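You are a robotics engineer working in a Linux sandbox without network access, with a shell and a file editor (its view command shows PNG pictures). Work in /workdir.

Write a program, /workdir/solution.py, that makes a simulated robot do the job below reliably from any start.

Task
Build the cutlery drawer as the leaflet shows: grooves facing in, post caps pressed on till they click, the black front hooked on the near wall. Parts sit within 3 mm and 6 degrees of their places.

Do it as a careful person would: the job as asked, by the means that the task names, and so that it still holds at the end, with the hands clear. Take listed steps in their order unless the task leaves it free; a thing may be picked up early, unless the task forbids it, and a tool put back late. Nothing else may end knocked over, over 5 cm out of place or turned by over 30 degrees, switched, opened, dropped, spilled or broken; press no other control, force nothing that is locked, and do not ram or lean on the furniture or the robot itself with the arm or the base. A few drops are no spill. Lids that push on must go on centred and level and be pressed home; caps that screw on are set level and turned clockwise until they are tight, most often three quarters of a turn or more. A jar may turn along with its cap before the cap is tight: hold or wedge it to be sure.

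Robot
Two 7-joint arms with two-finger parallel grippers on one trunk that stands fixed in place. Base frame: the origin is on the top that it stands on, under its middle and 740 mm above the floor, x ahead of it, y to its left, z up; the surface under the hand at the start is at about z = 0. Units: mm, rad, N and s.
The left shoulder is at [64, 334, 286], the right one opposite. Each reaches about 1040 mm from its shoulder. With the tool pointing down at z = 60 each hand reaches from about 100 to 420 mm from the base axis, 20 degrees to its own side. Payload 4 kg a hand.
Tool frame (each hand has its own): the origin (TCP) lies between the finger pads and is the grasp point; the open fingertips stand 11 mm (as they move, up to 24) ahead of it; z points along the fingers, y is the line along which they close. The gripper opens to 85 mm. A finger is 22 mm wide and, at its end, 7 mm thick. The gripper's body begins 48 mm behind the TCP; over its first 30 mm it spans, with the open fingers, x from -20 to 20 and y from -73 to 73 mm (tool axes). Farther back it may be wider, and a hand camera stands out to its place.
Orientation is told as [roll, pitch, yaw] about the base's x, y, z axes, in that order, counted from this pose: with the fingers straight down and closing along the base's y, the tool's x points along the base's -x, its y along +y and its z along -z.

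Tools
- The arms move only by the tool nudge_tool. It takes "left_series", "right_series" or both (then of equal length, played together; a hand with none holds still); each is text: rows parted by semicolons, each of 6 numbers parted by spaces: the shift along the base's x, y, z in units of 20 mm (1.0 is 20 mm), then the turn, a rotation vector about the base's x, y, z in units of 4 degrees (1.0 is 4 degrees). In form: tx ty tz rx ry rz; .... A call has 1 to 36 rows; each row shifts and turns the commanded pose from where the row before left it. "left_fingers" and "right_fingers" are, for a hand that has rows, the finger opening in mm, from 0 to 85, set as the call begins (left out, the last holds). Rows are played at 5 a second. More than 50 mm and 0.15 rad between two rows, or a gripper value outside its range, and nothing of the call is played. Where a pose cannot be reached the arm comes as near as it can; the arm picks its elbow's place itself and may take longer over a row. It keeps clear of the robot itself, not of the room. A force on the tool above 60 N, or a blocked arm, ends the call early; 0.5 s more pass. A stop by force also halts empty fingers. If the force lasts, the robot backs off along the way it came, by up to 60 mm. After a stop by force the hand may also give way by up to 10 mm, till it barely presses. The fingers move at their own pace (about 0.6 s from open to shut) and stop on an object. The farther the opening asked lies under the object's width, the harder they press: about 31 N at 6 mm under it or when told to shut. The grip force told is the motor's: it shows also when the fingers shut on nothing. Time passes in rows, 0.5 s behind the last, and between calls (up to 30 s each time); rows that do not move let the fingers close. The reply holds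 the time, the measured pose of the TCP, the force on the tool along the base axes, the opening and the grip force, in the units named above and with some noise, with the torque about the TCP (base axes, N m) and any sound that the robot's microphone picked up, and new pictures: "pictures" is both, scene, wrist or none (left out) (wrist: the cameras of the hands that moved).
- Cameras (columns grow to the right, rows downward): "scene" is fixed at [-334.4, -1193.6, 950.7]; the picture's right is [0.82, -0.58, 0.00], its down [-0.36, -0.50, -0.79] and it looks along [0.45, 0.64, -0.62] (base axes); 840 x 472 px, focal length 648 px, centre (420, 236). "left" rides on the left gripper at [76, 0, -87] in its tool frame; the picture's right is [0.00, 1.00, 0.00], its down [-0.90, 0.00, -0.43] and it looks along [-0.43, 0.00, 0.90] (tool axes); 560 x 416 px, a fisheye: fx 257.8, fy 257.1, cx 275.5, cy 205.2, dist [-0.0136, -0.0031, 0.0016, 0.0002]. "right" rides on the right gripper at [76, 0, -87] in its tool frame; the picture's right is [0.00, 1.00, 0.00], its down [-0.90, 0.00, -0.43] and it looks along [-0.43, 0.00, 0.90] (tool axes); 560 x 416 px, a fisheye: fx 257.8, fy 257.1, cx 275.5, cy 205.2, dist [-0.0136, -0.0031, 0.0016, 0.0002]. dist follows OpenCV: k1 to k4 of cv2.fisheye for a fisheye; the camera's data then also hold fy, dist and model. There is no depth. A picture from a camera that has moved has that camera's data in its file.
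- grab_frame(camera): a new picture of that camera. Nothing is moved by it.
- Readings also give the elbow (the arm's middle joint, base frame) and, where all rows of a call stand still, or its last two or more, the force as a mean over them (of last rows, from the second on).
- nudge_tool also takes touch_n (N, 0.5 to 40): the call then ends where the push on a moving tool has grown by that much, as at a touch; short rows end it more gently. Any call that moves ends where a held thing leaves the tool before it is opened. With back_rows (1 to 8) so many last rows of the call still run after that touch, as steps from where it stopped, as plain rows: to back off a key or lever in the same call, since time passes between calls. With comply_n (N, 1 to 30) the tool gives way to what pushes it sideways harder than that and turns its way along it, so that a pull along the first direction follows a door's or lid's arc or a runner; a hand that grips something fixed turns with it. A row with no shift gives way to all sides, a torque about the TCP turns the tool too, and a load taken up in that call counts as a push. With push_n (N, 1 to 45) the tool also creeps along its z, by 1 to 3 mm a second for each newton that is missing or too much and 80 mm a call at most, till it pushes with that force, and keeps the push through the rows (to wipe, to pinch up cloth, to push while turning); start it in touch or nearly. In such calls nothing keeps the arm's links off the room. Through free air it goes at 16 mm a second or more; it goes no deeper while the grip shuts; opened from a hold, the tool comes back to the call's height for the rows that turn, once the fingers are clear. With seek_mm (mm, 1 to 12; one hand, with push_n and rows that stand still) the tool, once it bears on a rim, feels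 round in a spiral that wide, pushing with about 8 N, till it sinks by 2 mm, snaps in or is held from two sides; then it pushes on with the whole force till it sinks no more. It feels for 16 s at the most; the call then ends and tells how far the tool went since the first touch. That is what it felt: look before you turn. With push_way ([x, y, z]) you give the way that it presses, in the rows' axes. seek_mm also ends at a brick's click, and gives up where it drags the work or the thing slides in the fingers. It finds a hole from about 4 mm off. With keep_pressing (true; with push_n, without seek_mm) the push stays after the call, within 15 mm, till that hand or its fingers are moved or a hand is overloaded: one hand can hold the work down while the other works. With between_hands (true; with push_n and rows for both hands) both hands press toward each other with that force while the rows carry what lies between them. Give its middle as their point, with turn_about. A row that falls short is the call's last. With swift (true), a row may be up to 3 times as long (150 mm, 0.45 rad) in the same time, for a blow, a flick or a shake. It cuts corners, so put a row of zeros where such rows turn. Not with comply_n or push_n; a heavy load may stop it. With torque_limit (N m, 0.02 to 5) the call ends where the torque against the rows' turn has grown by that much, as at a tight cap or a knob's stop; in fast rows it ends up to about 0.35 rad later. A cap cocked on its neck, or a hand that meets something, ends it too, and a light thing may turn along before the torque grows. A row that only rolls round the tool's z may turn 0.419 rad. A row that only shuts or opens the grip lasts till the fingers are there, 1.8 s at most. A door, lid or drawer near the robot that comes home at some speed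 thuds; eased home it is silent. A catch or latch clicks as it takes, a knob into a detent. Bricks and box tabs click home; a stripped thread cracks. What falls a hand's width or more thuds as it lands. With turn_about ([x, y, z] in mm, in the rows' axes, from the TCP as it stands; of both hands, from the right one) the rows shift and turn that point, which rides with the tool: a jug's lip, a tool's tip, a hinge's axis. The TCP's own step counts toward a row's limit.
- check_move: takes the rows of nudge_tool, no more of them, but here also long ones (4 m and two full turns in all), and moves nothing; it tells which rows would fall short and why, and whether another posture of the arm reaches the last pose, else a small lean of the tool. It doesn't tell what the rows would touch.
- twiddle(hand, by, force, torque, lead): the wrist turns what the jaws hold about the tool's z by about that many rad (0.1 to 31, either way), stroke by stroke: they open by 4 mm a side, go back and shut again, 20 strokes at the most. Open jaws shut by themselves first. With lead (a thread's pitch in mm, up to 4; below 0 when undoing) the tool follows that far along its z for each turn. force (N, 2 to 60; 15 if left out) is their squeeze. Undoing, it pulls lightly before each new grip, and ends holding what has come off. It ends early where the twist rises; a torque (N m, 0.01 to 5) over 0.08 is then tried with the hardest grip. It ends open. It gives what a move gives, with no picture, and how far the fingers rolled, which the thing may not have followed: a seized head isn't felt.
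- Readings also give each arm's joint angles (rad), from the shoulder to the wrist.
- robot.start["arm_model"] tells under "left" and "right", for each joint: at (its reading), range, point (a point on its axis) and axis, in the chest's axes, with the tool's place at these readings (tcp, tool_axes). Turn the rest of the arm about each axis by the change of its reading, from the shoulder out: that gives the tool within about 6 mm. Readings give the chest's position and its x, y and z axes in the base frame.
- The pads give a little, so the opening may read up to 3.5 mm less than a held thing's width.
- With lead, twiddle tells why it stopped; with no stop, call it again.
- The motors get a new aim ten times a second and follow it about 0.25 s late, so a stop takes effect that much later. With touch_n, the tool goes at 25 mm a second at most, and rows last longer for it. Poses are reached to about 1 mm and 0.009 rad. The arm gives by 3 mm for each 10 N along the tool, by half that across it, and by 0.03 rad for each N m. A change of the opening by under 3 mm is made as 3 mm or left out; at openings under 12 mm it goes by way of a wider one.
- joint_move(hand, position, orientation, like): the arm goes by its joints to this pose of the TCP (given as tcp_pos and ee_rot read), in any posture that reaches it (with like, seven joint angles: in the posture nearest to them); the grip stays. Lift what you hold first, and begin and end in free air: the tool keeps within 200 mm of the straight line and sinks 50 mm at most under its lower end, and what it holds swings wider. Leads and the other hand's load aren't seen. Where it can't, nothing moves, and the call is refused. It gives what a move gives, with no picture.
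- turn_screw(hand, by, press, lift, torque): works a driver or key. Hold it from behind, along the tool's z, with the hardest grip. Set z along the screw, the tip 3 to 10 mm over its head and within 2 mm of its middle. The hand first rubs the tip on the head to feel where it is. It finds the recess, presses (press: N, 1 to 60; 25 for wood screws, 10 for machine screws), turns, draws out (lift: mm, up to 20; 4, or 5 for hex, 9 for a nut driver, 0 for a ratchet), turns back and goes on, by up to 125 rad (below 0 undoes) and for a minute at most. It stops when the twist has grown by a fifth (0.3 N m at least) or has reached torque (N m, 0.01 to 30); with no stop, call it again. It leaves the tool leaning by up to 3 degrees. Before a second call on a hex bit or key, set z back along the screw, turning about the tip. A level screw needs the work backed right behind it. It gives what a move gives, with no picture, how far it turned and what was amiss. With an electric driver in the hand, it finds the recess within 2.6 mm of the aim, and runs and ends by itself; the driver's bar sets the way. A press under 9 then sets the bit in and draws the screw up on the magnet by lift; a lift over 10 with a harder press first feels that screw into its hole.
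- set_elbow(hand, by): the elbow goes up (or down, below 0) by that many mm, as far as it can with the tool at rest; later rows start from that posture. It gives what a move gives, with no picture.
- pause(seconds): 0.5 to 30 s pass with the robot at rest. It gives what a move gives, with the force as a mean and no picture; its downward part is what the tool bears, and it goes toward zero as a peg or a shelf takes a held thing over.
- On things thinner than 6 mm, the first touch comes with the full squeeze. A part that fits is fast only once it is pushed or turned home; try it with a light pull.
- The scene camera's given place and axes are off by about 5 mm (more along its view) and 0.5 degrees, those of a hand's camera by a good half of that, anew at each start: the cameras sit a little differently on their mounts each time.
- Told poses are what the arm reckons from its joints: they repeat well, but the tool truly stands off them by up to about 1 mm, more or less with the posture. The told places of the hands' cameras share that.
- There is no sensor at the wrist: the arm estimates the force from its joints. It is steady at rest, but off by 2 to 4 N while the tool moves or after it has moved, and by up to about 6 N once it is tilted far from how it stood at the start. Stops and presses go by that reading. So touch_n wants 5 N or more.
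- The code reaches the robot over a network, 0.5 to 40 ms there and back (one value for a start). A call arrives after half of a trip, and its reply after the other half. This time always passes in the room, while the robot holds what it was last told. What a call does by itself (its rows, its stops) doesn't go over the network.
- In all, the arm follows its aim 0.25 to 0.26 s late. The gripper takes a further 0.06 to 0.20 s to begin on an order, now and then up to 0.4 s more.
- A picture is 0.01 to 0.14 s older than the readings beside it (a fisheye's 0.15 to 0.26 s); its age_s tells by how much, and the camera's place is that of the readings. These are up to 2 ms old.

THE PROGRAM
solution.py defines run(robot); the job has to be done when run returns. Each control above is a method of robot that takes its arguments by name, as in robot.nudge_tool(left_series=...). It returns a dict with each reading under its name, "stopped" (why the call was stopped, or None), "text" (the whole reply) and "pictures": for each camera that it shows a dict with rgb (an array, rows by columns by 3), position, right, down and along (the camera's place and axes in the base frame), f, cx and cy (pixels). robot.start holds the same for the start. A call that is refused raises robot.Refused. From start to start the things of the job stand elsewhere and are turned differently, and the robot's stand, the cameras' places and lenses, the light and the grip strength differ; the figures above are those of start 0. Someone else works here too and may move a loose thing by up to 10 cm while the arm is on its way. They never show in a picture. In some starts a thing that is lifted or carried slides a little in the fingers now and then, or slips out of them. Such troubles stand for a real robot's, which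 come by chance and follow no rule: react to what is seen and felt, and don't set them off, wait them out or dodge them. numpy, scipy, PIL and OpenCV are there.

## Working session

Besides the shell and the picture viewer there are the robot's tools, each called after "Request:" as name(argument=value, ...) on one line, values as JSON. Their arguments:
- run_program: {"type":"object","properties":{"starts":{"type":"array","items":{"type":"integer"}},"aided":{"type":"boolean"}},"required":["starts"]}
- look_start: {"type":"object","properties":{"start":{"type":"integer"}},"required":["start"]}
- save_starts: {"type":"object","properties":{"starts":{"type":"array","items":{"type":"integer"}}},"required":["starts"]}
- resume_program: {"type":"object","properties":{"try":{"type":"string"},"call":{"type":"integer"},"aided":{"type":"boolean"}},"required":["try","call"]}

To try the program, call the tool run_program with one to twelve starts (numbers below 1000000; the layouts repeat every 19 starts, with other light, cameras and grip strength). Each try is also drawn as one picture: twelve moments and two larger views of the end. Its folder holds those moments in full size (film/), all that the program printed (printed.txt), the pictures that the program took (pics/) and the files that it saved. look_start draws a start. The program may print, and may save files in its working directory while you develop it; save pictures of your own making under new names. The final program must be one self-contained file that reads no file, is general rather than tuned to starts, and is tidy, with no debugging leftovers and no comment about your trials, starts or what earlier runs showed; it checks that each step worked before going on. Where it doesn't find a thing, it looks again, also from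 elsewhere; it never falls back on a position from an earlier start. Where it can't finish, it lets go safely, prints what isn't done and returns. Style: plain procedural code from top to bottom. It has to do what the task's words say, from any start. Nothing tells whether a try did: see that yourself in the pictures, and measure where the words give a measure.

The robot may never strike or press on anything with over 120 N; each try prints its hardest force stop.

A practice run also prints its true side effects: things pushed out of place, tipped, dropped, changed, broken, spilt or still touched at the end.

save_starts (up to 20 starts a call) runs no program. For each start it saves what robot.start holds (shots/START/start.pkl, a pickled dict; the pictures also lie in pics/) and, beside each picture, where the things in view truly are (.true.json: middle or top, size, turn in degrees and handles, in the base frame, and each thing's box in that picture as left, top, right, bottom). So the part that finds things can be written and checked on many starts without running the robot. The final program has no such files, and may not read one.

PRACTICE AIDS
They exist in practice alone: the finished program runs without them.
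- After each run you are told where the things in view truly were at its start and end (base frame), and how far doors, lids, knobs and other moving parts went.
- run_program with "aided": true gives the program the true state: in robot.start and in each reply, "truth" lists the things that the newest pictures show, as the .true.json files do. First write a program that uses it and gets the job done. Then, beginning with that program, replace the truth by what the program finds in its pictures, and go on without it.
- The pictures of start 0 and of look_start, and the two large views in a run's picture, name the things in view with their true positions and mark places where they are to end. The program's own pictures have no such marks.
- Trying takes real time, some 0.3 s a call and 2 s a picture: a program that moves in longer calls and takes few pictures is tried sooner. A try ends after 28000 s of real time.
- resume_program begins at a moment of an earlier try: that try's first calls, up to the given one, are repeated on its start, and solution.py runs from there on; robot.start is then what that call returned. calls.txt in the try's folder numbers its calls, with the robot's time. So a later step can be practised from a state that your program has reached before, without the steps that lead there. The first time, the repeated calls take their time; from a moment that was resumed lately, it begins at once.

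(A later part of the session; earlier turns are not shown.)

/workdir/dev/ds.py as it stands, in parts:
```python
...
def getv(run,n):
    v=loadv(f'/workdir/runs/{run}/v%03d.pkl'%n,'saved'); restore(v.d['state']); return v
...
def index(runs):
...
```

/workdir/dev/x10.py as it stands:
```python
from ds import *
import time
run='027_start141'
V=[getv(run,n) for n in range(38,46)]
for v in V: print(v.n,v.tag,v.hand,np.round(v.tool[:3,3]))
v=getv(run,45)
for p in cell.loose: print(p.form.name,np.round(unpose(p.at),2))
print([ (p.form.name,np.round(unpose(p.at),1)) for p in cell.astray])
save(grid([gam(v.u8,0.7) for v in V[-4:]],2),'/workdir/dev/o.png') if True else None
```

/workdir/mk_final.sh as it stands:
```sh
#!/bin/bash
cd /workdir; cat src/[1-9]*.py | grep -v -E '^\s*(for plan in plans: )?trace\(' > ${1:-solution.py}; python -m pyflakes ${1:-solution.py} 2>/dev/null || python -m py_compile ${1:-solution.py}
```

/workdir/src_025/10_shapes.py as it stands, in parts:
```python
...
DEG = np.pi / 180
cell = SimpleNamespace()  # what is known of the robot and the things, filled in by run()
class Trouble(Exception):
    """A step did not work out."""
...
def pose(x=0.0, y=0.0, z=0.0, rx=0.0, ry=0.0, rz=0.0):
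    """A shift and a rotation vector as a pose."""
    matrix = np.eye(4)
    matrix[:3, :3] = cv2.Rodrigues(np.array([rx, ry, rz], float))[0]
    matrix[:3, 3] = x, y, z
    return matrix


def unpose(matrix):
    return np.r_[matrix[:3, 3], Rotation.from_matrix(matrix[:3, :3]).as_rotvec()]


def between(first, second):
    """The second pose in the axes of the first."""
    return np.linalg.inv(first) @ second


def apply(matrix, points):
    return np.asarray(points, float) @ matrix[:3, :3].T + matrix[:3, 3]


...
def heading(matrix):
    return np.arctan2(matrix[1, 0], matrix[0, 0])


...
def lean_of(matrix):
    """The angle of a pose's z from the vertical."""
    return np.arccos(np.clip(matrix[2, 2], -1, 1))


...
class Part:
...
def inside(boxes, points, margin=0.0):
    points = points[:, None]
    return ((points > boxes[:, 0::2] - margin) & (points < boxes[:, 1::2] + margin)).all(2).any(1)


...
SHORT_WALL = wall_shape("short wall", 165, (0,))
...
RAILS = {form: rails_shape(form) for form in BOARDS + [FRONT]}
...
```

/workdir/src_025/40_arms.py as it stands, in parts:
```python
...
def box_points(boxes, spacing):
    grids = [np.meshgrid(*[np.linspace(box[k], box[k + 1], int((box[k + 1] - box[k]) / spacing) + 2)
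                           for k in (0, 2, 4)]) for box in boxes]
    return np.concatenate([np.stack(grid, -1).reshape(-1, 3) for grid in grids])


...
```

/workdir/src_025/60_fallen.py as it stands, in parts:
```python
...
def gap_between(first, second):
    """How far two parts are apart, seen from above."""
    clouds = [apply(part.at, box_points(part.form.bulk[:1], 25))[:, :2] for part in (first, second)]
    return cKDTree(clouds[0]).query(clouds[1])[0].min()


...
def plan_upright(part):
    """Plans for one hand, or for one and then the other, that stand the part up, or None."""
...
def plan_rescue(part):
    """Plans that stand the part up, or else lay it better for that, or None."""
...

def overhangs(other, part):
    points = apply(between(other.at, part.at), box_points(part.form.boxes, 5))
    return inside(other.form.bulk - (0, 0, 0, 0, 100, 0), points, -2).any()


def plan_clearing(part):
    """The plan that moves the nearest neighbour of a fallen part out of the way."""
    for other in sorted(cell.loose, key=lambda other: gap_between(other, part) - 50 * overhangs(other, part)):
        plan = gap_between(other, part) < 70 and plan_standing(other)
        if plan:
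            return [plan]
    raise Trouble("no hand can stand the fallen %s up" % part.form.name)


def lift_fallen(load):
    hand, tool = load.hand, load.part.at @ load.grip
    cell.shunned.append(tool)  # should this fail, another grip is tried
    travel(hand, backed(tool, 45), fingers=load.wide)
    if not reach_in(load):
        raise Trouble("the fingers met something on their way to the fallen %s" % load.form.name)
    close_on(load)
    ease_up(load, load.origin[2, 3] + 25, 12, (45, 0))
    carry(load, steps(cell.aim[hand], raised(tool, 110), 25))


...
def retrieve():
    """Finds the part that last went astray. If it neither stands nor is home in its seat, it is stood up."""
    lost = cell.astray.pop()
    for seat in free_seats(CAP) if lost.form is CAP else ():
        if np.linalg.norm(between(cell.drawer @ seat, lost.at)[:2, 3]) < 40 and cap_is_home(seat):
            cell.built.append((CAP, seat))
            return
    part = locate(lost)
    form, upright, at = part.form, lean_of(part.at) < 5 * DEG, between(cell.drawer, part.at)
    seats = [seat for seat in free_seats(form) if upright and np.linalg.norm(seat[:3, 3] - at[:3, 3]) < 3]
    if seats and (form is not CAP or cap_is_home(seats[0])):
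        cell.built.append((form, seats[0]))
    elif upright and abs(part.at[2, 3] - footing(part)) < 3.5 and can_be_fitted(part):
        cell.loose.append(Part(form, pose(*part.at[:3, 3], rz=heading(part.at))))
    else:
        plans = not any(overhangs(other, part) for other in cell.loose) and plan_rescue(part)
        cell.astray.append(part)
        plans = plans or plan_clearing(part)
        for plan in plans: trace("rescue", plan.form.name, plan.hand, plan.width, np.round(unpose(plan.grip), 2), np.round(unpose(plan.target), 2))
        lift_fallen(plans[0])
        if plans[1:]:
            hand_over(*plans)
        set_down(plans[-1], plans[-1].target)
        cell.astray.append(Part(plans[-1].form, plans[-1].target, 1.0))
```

```bash
cd /workdir/dev; sed -i 's#^save(grid.*#save("o141",grid([gam(v.u8,0.7) for v in V[-4:]],2))#' x10.py; python x10.py >/dev/null; sed -n 141,160p ../runs/027_start141/log.txt | cut -c1-260; sed -n 886,975p ../runs/027_start141/log.txt | grep -v "^# fit\|^# colour" | cut -c1-220
```

```text
===== 2 short wall 239.6 cpu 28
  242.2 l 9 to [375.5  91.9 247.3] err [-1.   0.7 -0.7] [-0.3  0.3  0.2] F [0.5, -0.4, -0.4] M [0.2, 0.0, -0.04] w 85.2 E 21 J 0.5 0.3 -0.2 1.7 0.0 1.1 -0.1  
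  244.3 l 8 to [402.6 397.5 289.6] err [-1.3  0.7 -0.1] [-0.2 -0.1  0.1] F [-0.6, -1.5, 0.8] M [0.44, -0.18, -0.24] w 85.2 E 3 J -0.0 0.1 0.2 1.8 -0.0 1.2 -0.1  
  247.1 l 8 to [275.  675.1 330. ] err [ 0.2 -0.3 -0.3] [-0.2 -0.  -0.1] F [-0.3, -0.5, 0.7] M [0.13, -0.04, -0.19] w 85.2 E 42 J -0.6 0.3 0.6 1.5 -0.1 1.4 -0.0  
  249.4 r 8 to [ 270.7 -596.2  237.6] err [-0.7  0.5 -0.8] [0.  0.  0.2] F [0.3, -1.3, 1.6] M [-0.05, -0.02, 0.06] w 45.2 E 21 J -0.5 0.2 0.5 1.9 -0.1 1.1 -1.2  
  251.3 r 7 to [ 267.1 -527.2  156.7] err [-0.8  0.4 -1. ] [-0.1  0.1  0. ] F [-1.3, -1.6, 0.4] M [0.13, -0.13, 0.01] w 45.2 E 32 J -0.3 0.2 0.6 2.2 -0.1 0.7 -2.2  
  view 25 approach 
# near 0.75 0.96
# pre short wall right [ 259.49 -523.3     4.07    0.      0.      0.  ] [  6.     0.   -60.3   -0.     0.    -3.14] 10.0
  253.2 r 2 to [ 265.5 -523.3  124.4] err [-0.3  0.1 -0.4] [-0.1  0.1 -0.3] F [0.0, 0.4, 1.8] M [-0.21, 0.13, -0.02] w 28.4 E 42 J -0.3 0.3 0.5 2.3 -0.2 0.6 -2.1  
  254.1 r 2 to [ 265.5 -523.3   92.4] err [-0.2 -0.3 -0.5] [-0.1  0.2  0.2] F [-2.0, -1.2, 0.7] M [0.02, -0.22, -0.17] w 28.4 E 47 J -0.4 0.4 0.5 2.3 -0.3 0.5 -2.0  
  256.0 r 7 to [ 265.5 -523.3   64.4] err [-0.2  0.1 -1.2] [-0.   0.2  0.2] F [-2.2, -0.8, 1.2] M [-0.01, -0.4, -0.01] w 28.4 E 46 J -0.5 0.4 0.4 2.4 -0.4 0.4 -1.9 {'touch_n': 7} 
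  257.5 r 3 to [ 265.5 -523.3   64.4] err [-0.1  0.1 -0.2] [-0.   0.2  0.2] F [-2.1, -0.5, 1.3] M [-0.1, -0.31, -0.09] w 10.0 E 46 J -0.5 0.4 0.4 2.4 -0.4 0.4 -1.9  
  259.5 r 6 to [ 265.5 -523.3  164.4] err [ 0.5 -0.6  0. ] [-0.1  0.1  0.2] F [0.0, -0.2, 1.8] M [-0.2, 0.11, -0.2] w 0.8 E 30 J -0.2 0.2 0.6 2.2 -0.1 0.8 -2.2  ['stopped in row 6 (right hand): the held thing left the tool']
# TROUBLE the short wall is not in the fingers
# LOST [ 260. -524.  134.]
  260.8 r 3 to [ 266.  -523.9  164.4] err [0.  0.1 0. ] [ 0.  0. -0.] F [0.0, -0.1, 1.1] M [-0.15, 0.14, -0.22] w 28.0 E 31 J -0.2 0.2 0.6 2.2 -0.1 0.8 -2.2  
  262.1 r 4 to [ 266.1 -523.8  209.4] err [-0.6  0.1  0.5] [ 0.  0. -0.] F [-0.8, -0.1, 0.9] M [-0.13, -0.11, -0.31] w 28.0 E 10 J -0.2 0.1 0.6 2.2 -0.0 0.9 -2.3  
  264.2 r 8 to [ 290.  -511.5  231.1] err [-0.1 -0.5  0.2] [-0.   0.1 -0. ] F [-1.3, -1.3, -0.9] M [-0.09, -0.02, -0.18] w 85.2 E 6 J -0.2 0.1 0.5 2.1 -0.0 1.0 -1.4  
  266.1 r 7 to [ 311.1 -500.7  250. ] err [ 0.  -0.8 -0.3] [-0.3  0.1  0.3] F [-0.3, -1.9, -0.5] M [0.07, -0.09, -0.1] w 85.2 E 3 J -0.2 0.1 0.4 2.0 -0.0 1.1 -0.6  
# located short wall [ 263.2 -476.1   44.9] [ 0. -3. 87.] 0.98 0.57
# rescue short wall right 10.0 [ 0.    0.   75.8   3.14  0.    0.  ] [ 259.49 -523.3     4.07    0.      0.      0.  ]
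  692.8 r 8 to [ 263.2 -476.1  135.7] err [-0.  -0.3 -0.3] [ 0.2 -0.3  0. ] F [-1.2, -1.9, 0.4] M [0.24, -0.11, 0.0] w 28.8 E 71 J -1.3 0.3 -0.8 2.3 0.3 0.6 0.3  
  695.7 r 12 to [ 263.2 -476.1   90.7] err [-0.  -0.  -1.1] [-0.1  0.   0.1] F [-0.4, -1.2, 1.2] M [-0.03, -0.04, -0.11] w 28.8 E 80 J -1.1 0.4 -0.6 2.4 0.5 0.5 0.1 {'touch_n': 7} 
  697.2 r 3 to [ 263.2 -476.1   90.7] err [ 0.1 -0.4 -0.7] [-0.3  0.  -0. ] F [-1.3, -2.0, 1.5] M [-0.15, -0.14, -0.15] w 11.6 E 79 J -1.1 0.4 -0.6 2.4 0.5 0.5 0.1  
  698.7 r 5 to [ 263.2 -476.1  115. ] err [ 0.2  0.3 -0.2] [-0.1  0.   0. ] F [-1.5, -1.3, -0.8] M [0.27, -0.34, -0.42] w 10.4 E 82 J -1.3 0.3 -0.8 2.4 0.4 0.6 0.2 {'touch_n': 12} 
  700.0 r 4 to [ 263.2 -476.1  200.7] err [ 0.1  0.3 -0. ] [-0.1  0.   0. ] F [-0.2, -1.6, -1.1] M [-0.1, -0.02, -0.15] w 10.4 E 18 J -1.5 0.1 -0.9 2.2 0.1 0.9 0.6  
  700.9 r 2 to [ 259.6 -523.3  204.1] err [-0.4 -0.3 -1.1] [ 0.  -0.1 -0.3] F [-0.3, -1.8, -0.1] M [0.13, 0.14, -0.15] w 10.4 E 42 J -1.6 0.1 -0.8 2.1 0.1 0.9 0.6  
  702.1 r 3 to [ 259.6 -523.3  129.1] err [ 0.2  0.  -0.1] [ 0.  -0.   0.2] F [-0.9, -2.4, -0.6] M [0.27, 0.01, -0.08] w 10.4 E 83 J -1.4 0.3 -0.8 2.3 0.4 0.7 0.4  
  704.3 r 8 to [ 259.6 -523.3   92.1] err [ 0.6 -0.4  1.3] [ 0.  -0.   0.2] F [0.8, -1.7, 1.7] M [0.11, 0.2, 0.05] w 10.4 E 87 J -1.3 0.4 -0.6 2.3 0.5 0.5 0.2 {'touch_n': 10} 
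  714.9 r 48 to [ 259.6 -523.3   84.4] err [ 0.7 -1.2  6.4] [-0.2 -0.  -0.1] F [-2.0, -0.8, 20.1] M [0.01, 0.05, -0.16] w 10.0 E 85 J -1.3 0.4 -0.6 2.3 0.5 0.5 0.2  
  715.6 r 1 to [ 259.6 -523.3   81.6] err [ 0.8 -1.9  6.6] [-0.4 -0.  -0. ] F [-2.4, -1.4, 20.4] M [-0.09, -0.03, -0.26] w 10.0 E 84 J -1.2 0.4 -0.6 2.3 0.5 0.5 0.2 {'touch_n': 12} 
  716.9 r 4 to [ 259.6 -523.3   74.1] err [ 1.4 -2.3  6.3] [-0.7 -0.1 -0.1] F [-0.3, -2.7, 20.7] M [-0.2, 0.16, 0.1] w 10.0 E 83 J -1.2 0.4 -0.6 2.3 0.6 0.5 0.2 {'touch_n': 10} 
# set down 1.27
  718.0 r 3 to [ 261.  -525.6   80.4] err [ 0.2  0.1 -1.1] [ 0.  0. -0.] F [-0.8, -0.7, 0.8] M [-0.05, -0.18, 0.07] w 28.4 E 87 J -1.2 0.4 -0.6 2.3 0.6 0.5 0.2  
  719.3 r 4 to [ 260.9 -525.1  125.4] err [ 0.4 -0.1 -1.2] [ 0.  -0.1 -0. ] F [0.3, -0.5, 0.1] M [-0.25, 0.13, -0.31] w 28.4 E 83 J -1.4 0.3 -0.7 2.3 0.4 0.6 0.3  
# elbow [54. 63. 10.]
  721.5 r 2 to [ 267.2 -495.7  169.5] err [ 0.3  0.2 -0.8] [-0.2  0.1  0.3] F [-0.9, -0.9, 0.7] M [0.02, -0.13, -0.09] w 85.2 E 41 J -1.3 0.2 -0.7 2.2 0.1 0.8 0.7  
  view 102 look_round 
  724.3 r 8 to [ 217.2 -513.9  169.5] err [-0.6 -0.2 -0. ] [ 0.1 -0.2  0.1] F [-0.8, -1.4, 0.3] M [0.09, 0.09, -0.16] w 85.2 E 29 J -1.6 0.1 -0.7 2.3 0.1 0.8 1.9  
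  view 103 look_round 
  727.8 r 11 to [ 229.  -526.7  169.5] err [-0.1 -0.5  0.3] [0.3 0.2 0.2] F [-1.4, 0.1, -0.1] M [-0.04, 0.07, -0.01] w 85.2 E 27 J -1.3 0.1 -0.5 2.3 0.1 0.8 0.5  
  730.5 r 11 to [ 240.9 -539.4  169.5] err [ 0.6 -1.7  0.4] [ 0.3 -0.   0.1] F [-1.4, 0.3, 0.0] M [-0.36, -0.03, -0.08] w 85.2 E 23 J -1.2 0.2 -0.3 2.2 0.1 0.8 -0.9  
  733.0 r 10 to [ 251.8 -551.   169.5] err [ 0.5 -1.1  0.7] [-0.1 -0.  -0.1] F [-2.1, -0.7, 0.3] M [-0.33, -0.27, -0.33] w 85.2 E 14 J -1.0 0.2 -0.1 2.2 0.0 0.8 -2.1  
  view 104 look_round 
  735.9 r 8 to [ 301.8 -532.7  169.5] err [ 0.1 -0.   0.8] [-0.1  0.2 -0. ] F [-0.5, -1.0, 1.6] M [-0.17, 0.11, 0.06] w 85.2 E 36 J -1.0 0.2 -0.4 2.1 0.1 0.8 -1.4  
  view 105 look_round 
# located short wall [ 258.1 -522.5   34.2] [ 0. -0. 90.] 1.26 0.67
  743.3 r 9 to [ 265.6 -522.6  157. ] err [ 0.6 -0.4  0.5] [-0.   0.1  0.2] F [0.1, -2.4, 2.1] M [0.25, 0.07, -0.15] w 45.2 E 13 J -0.9 0.2 -0.1 2.2 0.0 0.7 -2.4  
  view 106 approach 
# near 0.81 0.96
# pre short wall right [ 257.61 -522.9     4.06    0.      0.     -0.  ] [  6.     0.   -60.3   -0.     0.    -3.14] 10.0
  745.2 r 2 to [ 263.6 -522.9  124.4] err [-0.2  0.1 -0.1] [0.1 0.2 0.3] F [-1.5, -1.2, 0.3] M [0.12, -0.33, -0.22] w 28.4 E 18 J -0.9 0.3 -0.1 2.3 0.1 0.6 -2.5  
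  746.1 r 2 to [ 263.6 -522.9   92.4] err [ 0.1 -0.6 -0.3] [0.1 0.1 0.3] F [-0.5, -1.4, 2.0] M [0.1, 0.06, 0.04] w 28.4 E 19 J -0.9 0.3 -0.1 2.3 0.1 0.5 -2.5  
  748.3 r 8 to [ 263.6 -522.9   64.4] err [ 0.1 -0.9  0.2] [ 0.   0.1 -0.2] F [0.4, -1.8, 0.2] M [0.07, 0.31, -0.02] w 28.4 E 17 J -0.8 0.4 -0.1 2.4 0.1 0.4 -2.5 {'touch_n': 7} 
  749.8 r 3 to [ 263.6 -522.9   64.4] err [ 0.1 -0.7  0.3] [ 0.1  0.1 -0.2] F [0.6, -1.7, 0.2] M [0.11, 0.35, -0.05] w 10.0 E 16 J -0.8 0.4 -0.1 2.4 0.1 0.4 -2.5  
  751.5 r 6 to [ 263.6 -522.9  164.4] err [-0.4 -0.7  0.6] [ 0.1  0.1 -0.2] F [0.7, -3.7, -1.9] M [0.44, 0.06, -0.26] w 10.0 E 11 J -0.9 0.2 -0.1 2.2 0.0 0.8 -2.4  
  754.0 r 10 to [ 291.7 -491.1  168.7] err [ 0.3 -1.   0.6] [0.2 0.1 0.2] F [0.4, -1.3, -0.3] M [0.12, 0.03, -0.13] w 10.0 E 25 J -0.9 0.2 -0.3 2.2 0.1 0.8 -1.5  
  756.5 r 10 to [ 323.  -455.8  168.7] err [-0.4 -1.4  0.1] [ 0.1  0.1 -0.1] F [-1.9, 0.3, -0.4] M [-0.3, -0.23, -0.07] w 10.0 E 49 J -1.0 0.2 -0.6 2.2 0.2 0.8 -0.4  
  758.9 r 9 to [ 351.1 -424.   168.7] err [-0.6 -1.9  0.5] [ 0.1 -0.   0.2] F [-1.5, -1.9, -0.4] M [0.0, -0.33, -0.03] w 10.0 E 93 J -1.1 0.3 -0.9 2.1 0.3 0.8 0.4  
# elbow [23. 90. 12.]
  762.3 r 9 to [ 379.2 -392.2  168.7] err [-0.4 -0.5 -0. ] [-0.  -0.1  0.1] F [-1.9, -1.5, -1.1] M [0.24, -0.23, 0.04] w 10.0 E 124 J -1.0 0.4 -1.0 2.1 0.5 0.9 1.3  
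# elbow [ 12. 122.  22.]
  766.3 r 9 to [ 358.8 -269.7  168.7] err [-0.4 -0.3  0.4] [0.2 0.1 0.1] F [-1.6, -1.7, 0.4] M [0.05, -0.23, -0.2] w 10.0 E 53 J -0.3 0.2 -0.6 2.1 0.2 0.8 0.6  
  768.6 r 9 to [ 328.3 -137.7  166.6] err [-0.2  0.   0.7] [-0.1  0.2  0.3] F [-1.1, -1.7, 0.0] M [0.07, -0.16, -0.02] w 10.0 E 45 J 0.3 0.3 -0.4 2.1 0.2 0.8 -0.8  
  769.3 r 1 to [ 328.3 -137.7  166.6] err [-0.3 -0.1  0.4] [-0.1  0.2 -0.2] F [-2.3, -1.5, 0.3] M [0.07, -0.28, -0.04] w 10.0 E 45 J 0.3 0.3 -0.4 2.1 0.2 0.8 -0.8  
  view 107 take_aim 
  771.2 r 3 to [ 336.4 -168.7  166.6] err [-0.3 -0.6  0.3] [-0.1  0.2 -0.1] F [-0.5, -0.9, -2.4] M [-0.15, -0.03, -0.08] w 10.0 E 41 J 0.2 0.3 -0.4 2.1 0.1 0.8 -0.7  
  view 108 take_aim 
  772.8 r 2 to [ 332.4 -158.7  157.6] err [-0.4 -0.5 -0.3] [-0.1  0.1 -0.1] F [-1.7, -0.8, -0.5] M [-0.01, -0.06, 0.07] w 10.0 E 44 J 0.2 0.3 -0.4 2.1 0.2 0.8 -0.7  
  view 109 take_aim 
# held False [ 0.   -0.06  0.  ]
# shift [-0.1  0.7 -0. ]
# drawer [ 0.5 -0.6  0.3] [-0.01  0.   -0.16] 812 0.92 [-1.2 -0.4 -0.6 -0.1]
  774.4 r 1 to [ 333.3 -159.4  157.6] err [ 0.  -0.4 -0.2] [-0.1  0.2  0. ] F [-1.8, -1.8, 0.1] M [-0.01, -0.11, 0.02] w 10.0 E 43 J 0.2 0.3 -0.4 2.1 0.2 0.8 -0.7  
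  778.0 r 15 to [ 333.3 -159.4  128.1] err [ 0.6 -0.7  4.6] [-0.1  0.2  0. ] F [-1.3, -1.8, -0.3] M [0.12, -0.03, 0.15] w 10.0 E 48 J 0.2 0.3 -0.4 2.2 0.2 0.7 -0.8 {'touch_n': 8} ['stopped in row 15 (right hand): the for
# sag 0.04
  779.1 r 3 to [ 333.3 -159.4  144.7] err [-1.3  0.3  0.1] [-0.1  0.2  0. ] F [-1.2, -1.4, -0.9] M [0.07, -0.14, -0.18] w 10.0 E 46 J 0.2 0.3 -0.4 2.1 0.2 0.7 -0.8  
# held False [0. 0. 0.]
```

View /workdir/pics/o141.png

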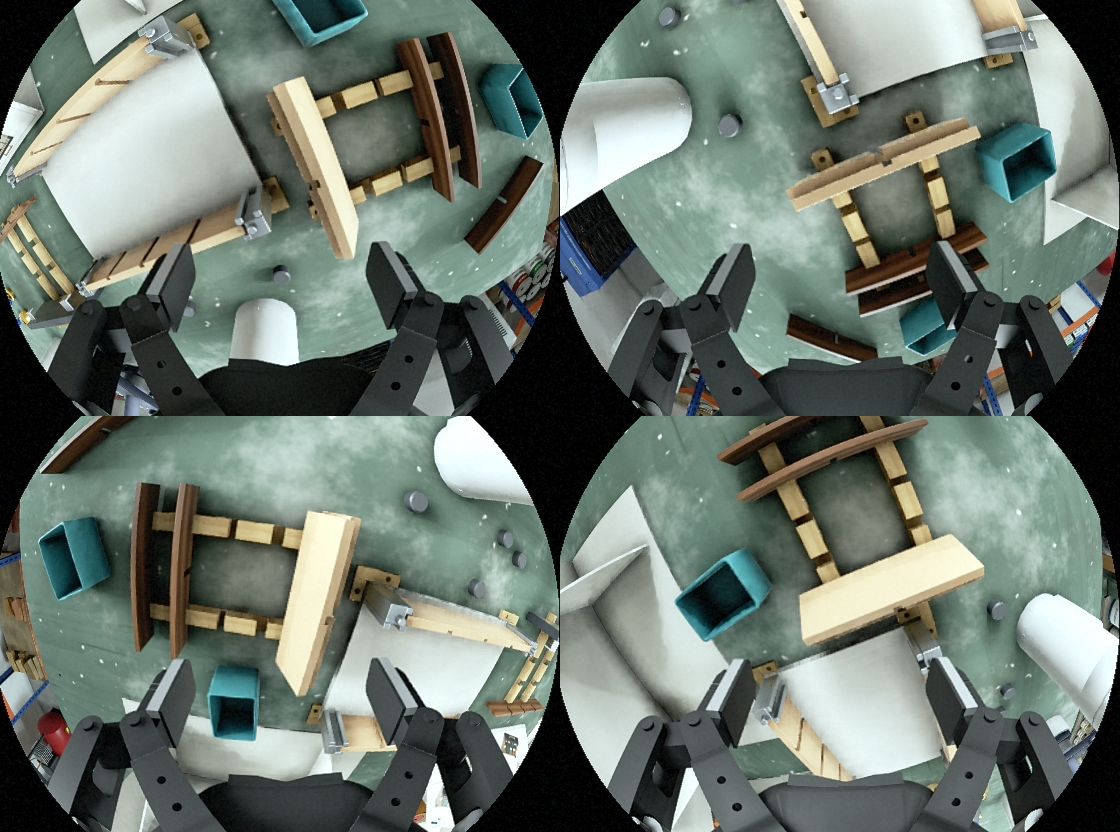

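```bash
cd /workdir; cp -r src src_027; python - <<'EOF'
p='src/60_fallen.py'; s=open(p).read()
s=s.replace('''def overhangs(other, part):''','''def plan_plumb(part):
    """Plans that pinch the top of a leaning board from straight above, which sets it upright, or None."""
    height = part.form.size[2]
    plumb = pose(*apply(part.at, (0, 0, height)), rz=heading(part.at)) @ pose(z=-height)
    return plan_upright(Part(part.form, plumb)) if part.form in RAILS and lean_of(part.at) < 35 * DEG else None


def overhangs(other, part):''')
s=s.replace('''        plans = not any(overhangs(other, part) for other in cell.loose) and plan_rescue(part)
        cell.astray.append(part)
''','''        plans = not any(overhangs(other, part) for other in cell.loose) and (plan_rescue(part) or plan_plumb(part))
        cell.astray.append(plans[0].part if plans else part)
''')
open(p,'w').write(s)
EOF
cat > dev/x10.py <<'EOF'
from ds import *
import time
run='027_start141'
v=getv(run,45)
cell.reading={}
for c,lean in (((262.6,-485.8,45.6),-21),((262.6,-481.6,42.7),-31),((262.6,-487.5,45.6),-18),((262.6,-484,44),-25)):
    at=pose(*c,rx=lean*DEG)@pose(z=-30)
    part=Part(SHORT_WALL,at,1.1)
    t=time.time()
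    print(c,lean,'top',np.round(apply(at,(0,0,60)),1),'over',[o.form.name for o in cell.loose if overhangs(o,part)],'rescue',bool(plan_rescue(part)),end=' ')
    P=plan_plumb(part)
    print('plumb',P and [(p.hand,p.width,np.round(unpose(p.grip),2),np.round(p.target[:3,3])) for p in P],round(time.time()-t,1))
EOF
cd dev; OMP_NUM_THREADS=1 python x10.py
```

```text
(262.6, -485.8, 45.6) -21 top [ 262.6 -475.    73.6] over ['short wall'] rescue True plumb [('right', np.float64(10.0), array([ 0.  ,  0.  , 75.8 ,  3.14,  0.  ,  0.  ]), array([ 259., -523.,    4.]))] 1.5
(262.6, -481.6, 42.7) -31 top [ 262.6 -466.1   68.4] over ['short wall'] rescue True plumb None 1.1
(262.6, -487.5, 45.6) -18 top [ 262.6 -478.2   74.1] over ['short wall'] rescue True plumb [('right', np.float64(10.0), array([ 0.  ,  0.  , 75.8 ,  3.14,  0.  ,  0.  ]), array([ 259., -523.,    4.]))] 0.6
(262.6, -484, 44) -25 top [ 262.6 -471.3   71.2] over ['short wall'] rescue True plumb [('right', np.float64(10.0), array([ 0.  ,  0.  , 79.3 ,  3.14,  0.  ,  0.  ]), array([ 259., -523.,    4.]))] 0.8
```

```bash
cd /workdir/dev; sed -i 's/P=plan_plumb(part)/P=plan_rescue(part)/' x10.py; cat >> x10.py <<'EOF'
    other=[o for o in cell.loose if o.form is SHORT_WALL][0]
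    pts=apply(between(other.at,part.at),box_points(part.form.boxes,5)); m=inside(other.form.bulk-(0,0,0,0,100,0),pts,-2)
    print('   under:',m.sum(),len(m),np.round(pts[m].min(0),1),np.round(pts[m].max(0),1))
EOF
OMP_NUM_THREADS=1 python x10.py; cat t_block.py | head -40; cat drop.py | head -60
```

```text
(262.6, -485.8, 45.6) -21 top [ 262.6 -475.    73.6] over ['short wall'] rescue True plumb [('right', np.float64(10.0), array([12.13,  0.  , 75.26,  3.11,  0.  , -0.41]), array([ 259., -523.,    4.]))] 1.6
   under: 130 2422 [-79.4  -2.3  33.3] [75.9 -1.5 53. ]
(262.6, -481.6, 42.7) -31 top [ 262.6 -466.1   68.4] over ['short wall'] rescue True plumb [('right', np.float64(10.0), array([12.13, -0.  , 75.26, -0.  , -2.88, -0.  ]), array([ 259., -523.,    4.]))] 0.8
   under: 163 2422 [-79.4  -3.   26.2] [75.9 -1.2 43.2]
(262.6, -487.5, 45.6) -18 top [ 262.6 -478.2   74.1] over ['short wall'] rescue True plumb [('right', np.float64(10.0), array([13.03,  0.  , 78.64,  3.11,  0.  , -0.41]), array([ 259., -523.,    4.]))] 0.8
   under: 201 2422 [-79.4  -3.   33.4] [75.9 -1.  57.5]
(262.6, -484, 44) -25 top [ 262.6 -471.3   71.2] over ['short wall'] rescue True plumb [('right', np.float64(10.0), array([13.03,  0.  , 78.64,  3.11,  0.  , -0.41]), array([ 259., -523.,    4.]))] 0.8
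   under: 169 2422 [-79.4  -3.   27.4] [75.9 -1.  52.5]
def run(robot):
    wake(robot)
    cell.parked = dict.fromkeys(HANDS, False)
    travel('right', pose(340,-280,200)@DOWN)
    park('right', alone=False); park('left')
    print(cell.reading['right_joint angles'], cell.reading['right_elbow'])
    T = pose(186.3,-336.6,96, rz=-0.26*0)@DOWN
    for yaw in (0.26, -0.26):
        T = pose(186.3,-336.6,96, rz=yaw)@DOWN
        try:
            travel('left', T, fingers=40)
            glide('left', at_height(T,45))
            for z in (127, 160):
                glide('left', at_height(T,z)); print(z, cell.reading['text'][:900], cell.reading['stopped'])
            glide('left', pose(10,60)@measured('left'), 12, touch_n=8); print(cell.reading['text'][:700])
            anchor('left'); park('left')
        except Trouble as e:
            print(e, cell.reading['text'][:900])

# ---- development only: lets go of loads on purpose, early in the transport
_RNG = [None]; _DONE = set(); LIMIT = 1450
DROP_P = {LONG_WALL: 0.4, SHORT_WALL: 0.5, LONG_DIVIDER: 0.7, CROSS_DIVIDER: 0.6, BIN: 0.5, CAP: 0.4, FRONT: 1.0}
def _drop(load):
    rng = _RNG[0]
    here = cell.aim[load.hand]; way = (cell.drawer @ load.seat)[:3, 3] - (here @ load.held)[:3, 3]
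    f = max(0, rng.uniform(-0.15, 0.6 if load.form in (CAP, BIN) else 0.45)); up = 0 if f == 0 else max(0, 108 - (here @ load.held)[2, 3])
    glide(load.hand, raised(here, up))
    glide(load.hand, pose(way[0] * f, way[1] * f, up) @ here @ pose(*rng.normal(0, 2, 2), 0, *rng.normal(0, 0.05, 3)))
    trace('!DROP', load.form.name, np.round((cell.aim[load.hand] @ load.held)[:3, 3]))
    play(load.hand, [cell.aim[load.hand]] * 3, min(85, load.width + 8))
    if load.width > 70: play(load.hand, [cell.aim[load.hand]] * 3, 60)
    raise Trouble('dropped on purpose')
_take_aim = take_aim
def take_aim(load):
    if len(cell.built) not in _DONE:
        _DONE.add(len(cell.built))
        if _RNG[0].random() < DROP_P[load.form]: _drop(load)
    return _take_aim(load)
class _Over(Exception): pass
_command = command
def command(control, **arguments):
    if cell.reading['time_s'] > LIMIT: raise _Over()
    return _command(control, **arguments)
def _drills(forms):
    for form in itertools.cycle(forms):
        log('=====', 'drill', form.name, cell.reading['time_s'], 'cpu', round(_tm.process_time()))
        trouble, dropped = None, False
        for attempt in range(6):
            try:
                recover(form, trouble, attempt)
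                if dropped: break
                load = approach(form); pick_up(load); dropped = True; _drop(load)
            except Trouble as error:
                trace('TROUBLE', error); trouble = error
        else:
            trace('!GAVE UP'); cell.astray = []
def run(robot):
    seed = int(np.asarray(robot.start['pictures']['left']['rgb']).astype(np.int64).sum()); _RNG[0] = np.random.default_rng(seed)
    mode = MODES[seed % len(MODES)]; trace('!MODE', mode, _os.getcwd())
    wake(robot)
    try:
        survey()
        if mode == 'late':
            for form in (LONG_WALL, SHORT_WALL): DROP_P[form] = 0
        if mode == 'end':
            for form in BOARDS: DROP_P[form] = 0
            DROP_P[BIN] = 0.5; DROP_P[CAP] = 0.5; DROP_P[FRONT] = 0.7
        if mode in ('walls', 'late', 'end'):
            for form in SEATS:
                while free_seats(form): fit_part(form)
        elif mode == 'small': _drills([CAP, BIN])
        elif mode == 'front':
            DROP_P[LONG_WALL] = 0; fit_part(LONG_WALL); fit_part(LONG_WALL); _drills([FRONT])
    except Trouble as trouble: print('Not done:', trouble)
    except _Over: print('time is up')
MODES = ['end']
```

```bash
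cd /workdir; cp src_027/60_fallen.py src/60_fallen.py; python - <<'EOF'
p='src/60_fallen.py'; s=open(p).read()
a=s.index('def plan_clearing(part):'); b=s.index('def lift_fallen(load):')
s=s[:a]+'''def plan_clearing(others):
    """The plan that moves the first of these parts that a hand can take out of the way, or None."""
    return next(([plan] for plan in map(plan_standing, others) if plan), None)


'''+s[b:]
s=s.replace('''        plans = not any(overhangs(other, part) for other in cell.loose) and plan_rescue(part)
        cell.astray.append(part)
        plans = plans or plan_clearing(part)
''','''        rescue = plan_rescue(part)
        cell.astray.append(part)
        near = [other for other in cell.loose if gap_between(other, part) < 70]
        near.sort(key=lambda other: gap_between(other, part))
        plans = plan_clearing(other for other in near if overhangs(other, part)) or rescue or plan_clearing(near)
        if not plans:
            raise Trouble("no hand can stand the fallen %s up" % form.name)
''')
open(p,'w').write(s)
EOF
diff src_027/60_fallen.py src/60_fallen.py
cat > dev/x10.py <<'EOF'
from ds import *
import time
run='027_start141'
class Done(Exception): pass
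def lift_fallen(p): raise Done()
for c,lean in (((262.6,-485.8,45.6),-21),((262.6,-481.6,42.7),-31),((262.6,-487.5,45.6),-18),((262.6,-484,44),-25)):
  for n in (34,45):
    v=getv(run,n); cell.reading={}
    at=pose(*c,rx=lean*DEG)@pose(z=-30)
    part=Part(SHORT_WALL,at,1.1)
    cell.astray=[part]
    def locate(lost): return lost
    t=time.time()
    try: retrieve()
    except Done: print('ok',len(cell.astray),round(time.time()-t,1))
    except Trouble as e: print('TROUBLE',e)
EOF
cd dev; OMP_NUM_THREADS=1 python x10.py; cd ..; ./mk.sh; OMP_NUM_THREADS=1 timeout 500 python dev/fake.py 0 5 1 2>&1 | tail -20
```

```text
419,425c419,421
< def plan_clearing(part):
<     """The plan that moves the nearest neighbour of a fallen part out of the way."""
<     for other in sorted(cell.loose, key=lambda other: gap_between(other, part) - 50 * overhangs(other, part)):
<         plan = gap_between(other, part) < 70 and plan_standing(other)
<         if plan:
<             return [plan]
<     raise Trouble("no hand can stand the fallen %s up" % part.form.name)
---
> def plan_clearing(others):
>     """The plan that moves the first of these parts that a hand can take out of the way, or None."""
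>     return next(([plan] for plan in map(plan_standing, others) if plan), None)
469c465
<         plans = not any(overhangs(other, part) for other in cell.loose) and plan_rescue(part)
---
>         rescue = plan_rescue(part)
471c467,471
<         plans = plans or plan_clearing(part)
---
>         near = [other for other in cell.loose if gap_between(other, part) < 70]
>         near.sort(key=lambda other: gap_between(other, part))
>         plans = plan_clearing(other for other in near if overhangs(other, part)) or rescue or plan_clearing(near)
>         if not plans:
>             raise Trouble("no hand can stand the fallen %s up" % form.name)
The drawer is built.
0 r0 l0 r0 r5 r0 r2 r2 r2 r2 r0 l9 r24 l5 r24 l0 | t 687 cpu 20
The drawer is built.
5 l0 l5 l0 l0 l0 l5 l2 l2 lp24 l0 l16 r5 r24 r0 l5 | t 627 cpu 22
The drawer is built.
1 l0 l0 l0 l0 l0 l5 l5 l5 l0 r0 l9 r0 r5 r0 l0 | t 644 cpu 28Traceback (most recent call last):
  File "/workdir/dev/x10.py", line 14, in <module>
    try: retrieve()
         ~~~~~~~~^^
  File "/workdir/src/60_fallen.py", line 457, in retrieve
    part = locate(lost)
  File "/workdir/src/60_fallen.py", line 209, in locate
    views = look_round(middle, radius, 125 + middle[2] / 2 + form.size[0] / 6, angles)
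  File "/workdir/src/60_fallen.py", line 164, in look_round
    return look_about([(hand, apply(pose(*centre, rz=angle), (radius, 0, 0)), height, angle + turns)
                       for angle in angles])
  File "/workdir/src/50_steps.py", line 34, in look_about
    views.append(look_over(*stand))
                 ~~~~~~~~~^^^^^^^^
  File "/workdir/src/50_steps.py", line 25, in look_over
    travel(hand, viewpoint(hand, point, height, yaws), fingers=85)
    ~~~~~~^^^^^^^^^^^^^^^^^^^^^^^^^^^^^^^^^^^^^^^^^^^^^^^^^^^^^^^^
  File "/workdir/src/40_arms.py", line 296, in travel
    if not wound_up(hand):
           ~~~~~~~~^^^^^^
  File "/workdir/src/40_arms.py", line 240, in wound_up
    return np.abs(cell.reading[hand + "_joint angles"])[[0, 2, 4]].max() > limit
                  ~~~~~~~~~~~~^^^^^^^^^^^^^^^^^^^^^^^^
KeyError: 'right_joint angles'
```

```bash
cd /workdir/dev; python - <<'EOF'
s=open('x10.py').read()
s=s.replace("def lift_fallen(p): raise Done()","import ds\ndef lf(p): raise Done()\nds.lift_fallen=lf; ds.locate=lambda lost: lost").replace("    def locate(lost): return lost\n","")
open('x10.py','w').write(s)
EOF
OMP_NUM_THREADS=1 python x10.py; cd ..; ./mk_final.sh; python dev/lint.py solution.py; grep -n -i -E "trace|truth|pickle|open\(" solution.py; wc -l solution.py; awk 'length>120' solution.py | wc -l
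```

```text
# rescue short wall right 10.0 [12.13  0.   75.26  3.11  0.   -0.41] [ 259.49 -523.3     4.07    0.      0.      0.  ]
ok 1 1.5
# rescue short wall right 10.0 [12.13  0.   75.26  3.11  0.   -0.41] [ 259.49 -523.3     4.07    0.      0.      0.  ]
ok 1 0.9
# rescue short wall right 10.0 [12.13 -0.   75.26 -0.   -2.88 -0.  ] [ 259.49 -523.3     4.07    0.      0.      0.  ]
ok 1 0.8
# rescue short wall right 10.0 [12.13 -0.   75.26 -0.   -2.88 -0.  ] [ 259.49 -523.3     4.07    0.      0.      0.  ]
ok 1 0.8
# rescue short wall right 10.0 [13.03  0.   78.64  3.11  0.   -0.41] [ 259.49 -523.3     4.07    0.      0.      0.  ]
ok 1 0.8
# rescue short wall right 10.0 [13.03  0.   78.64  3.11  0.   -0.41] [ 259.49 -523.3     4.07    0.      0.      0.  ]
ok 1 0.9
# rescue short wall right 10.0 [13.03  0.   78.64  3.11  0.   -0.41] [ 259.49 -523.3     4.07    0.      0.      0.  ]
ok 1 0.9
# rescue short wall right 10.0 [13.03  0.   78.64  3.11  0.   -0.41] [ 259.49 -523.3     4.07    0.      0.      0.  ]
ok 1 0.9
unused globals []
undefined top form
undefined top y
undefined top x
2056 solution.py
0
```

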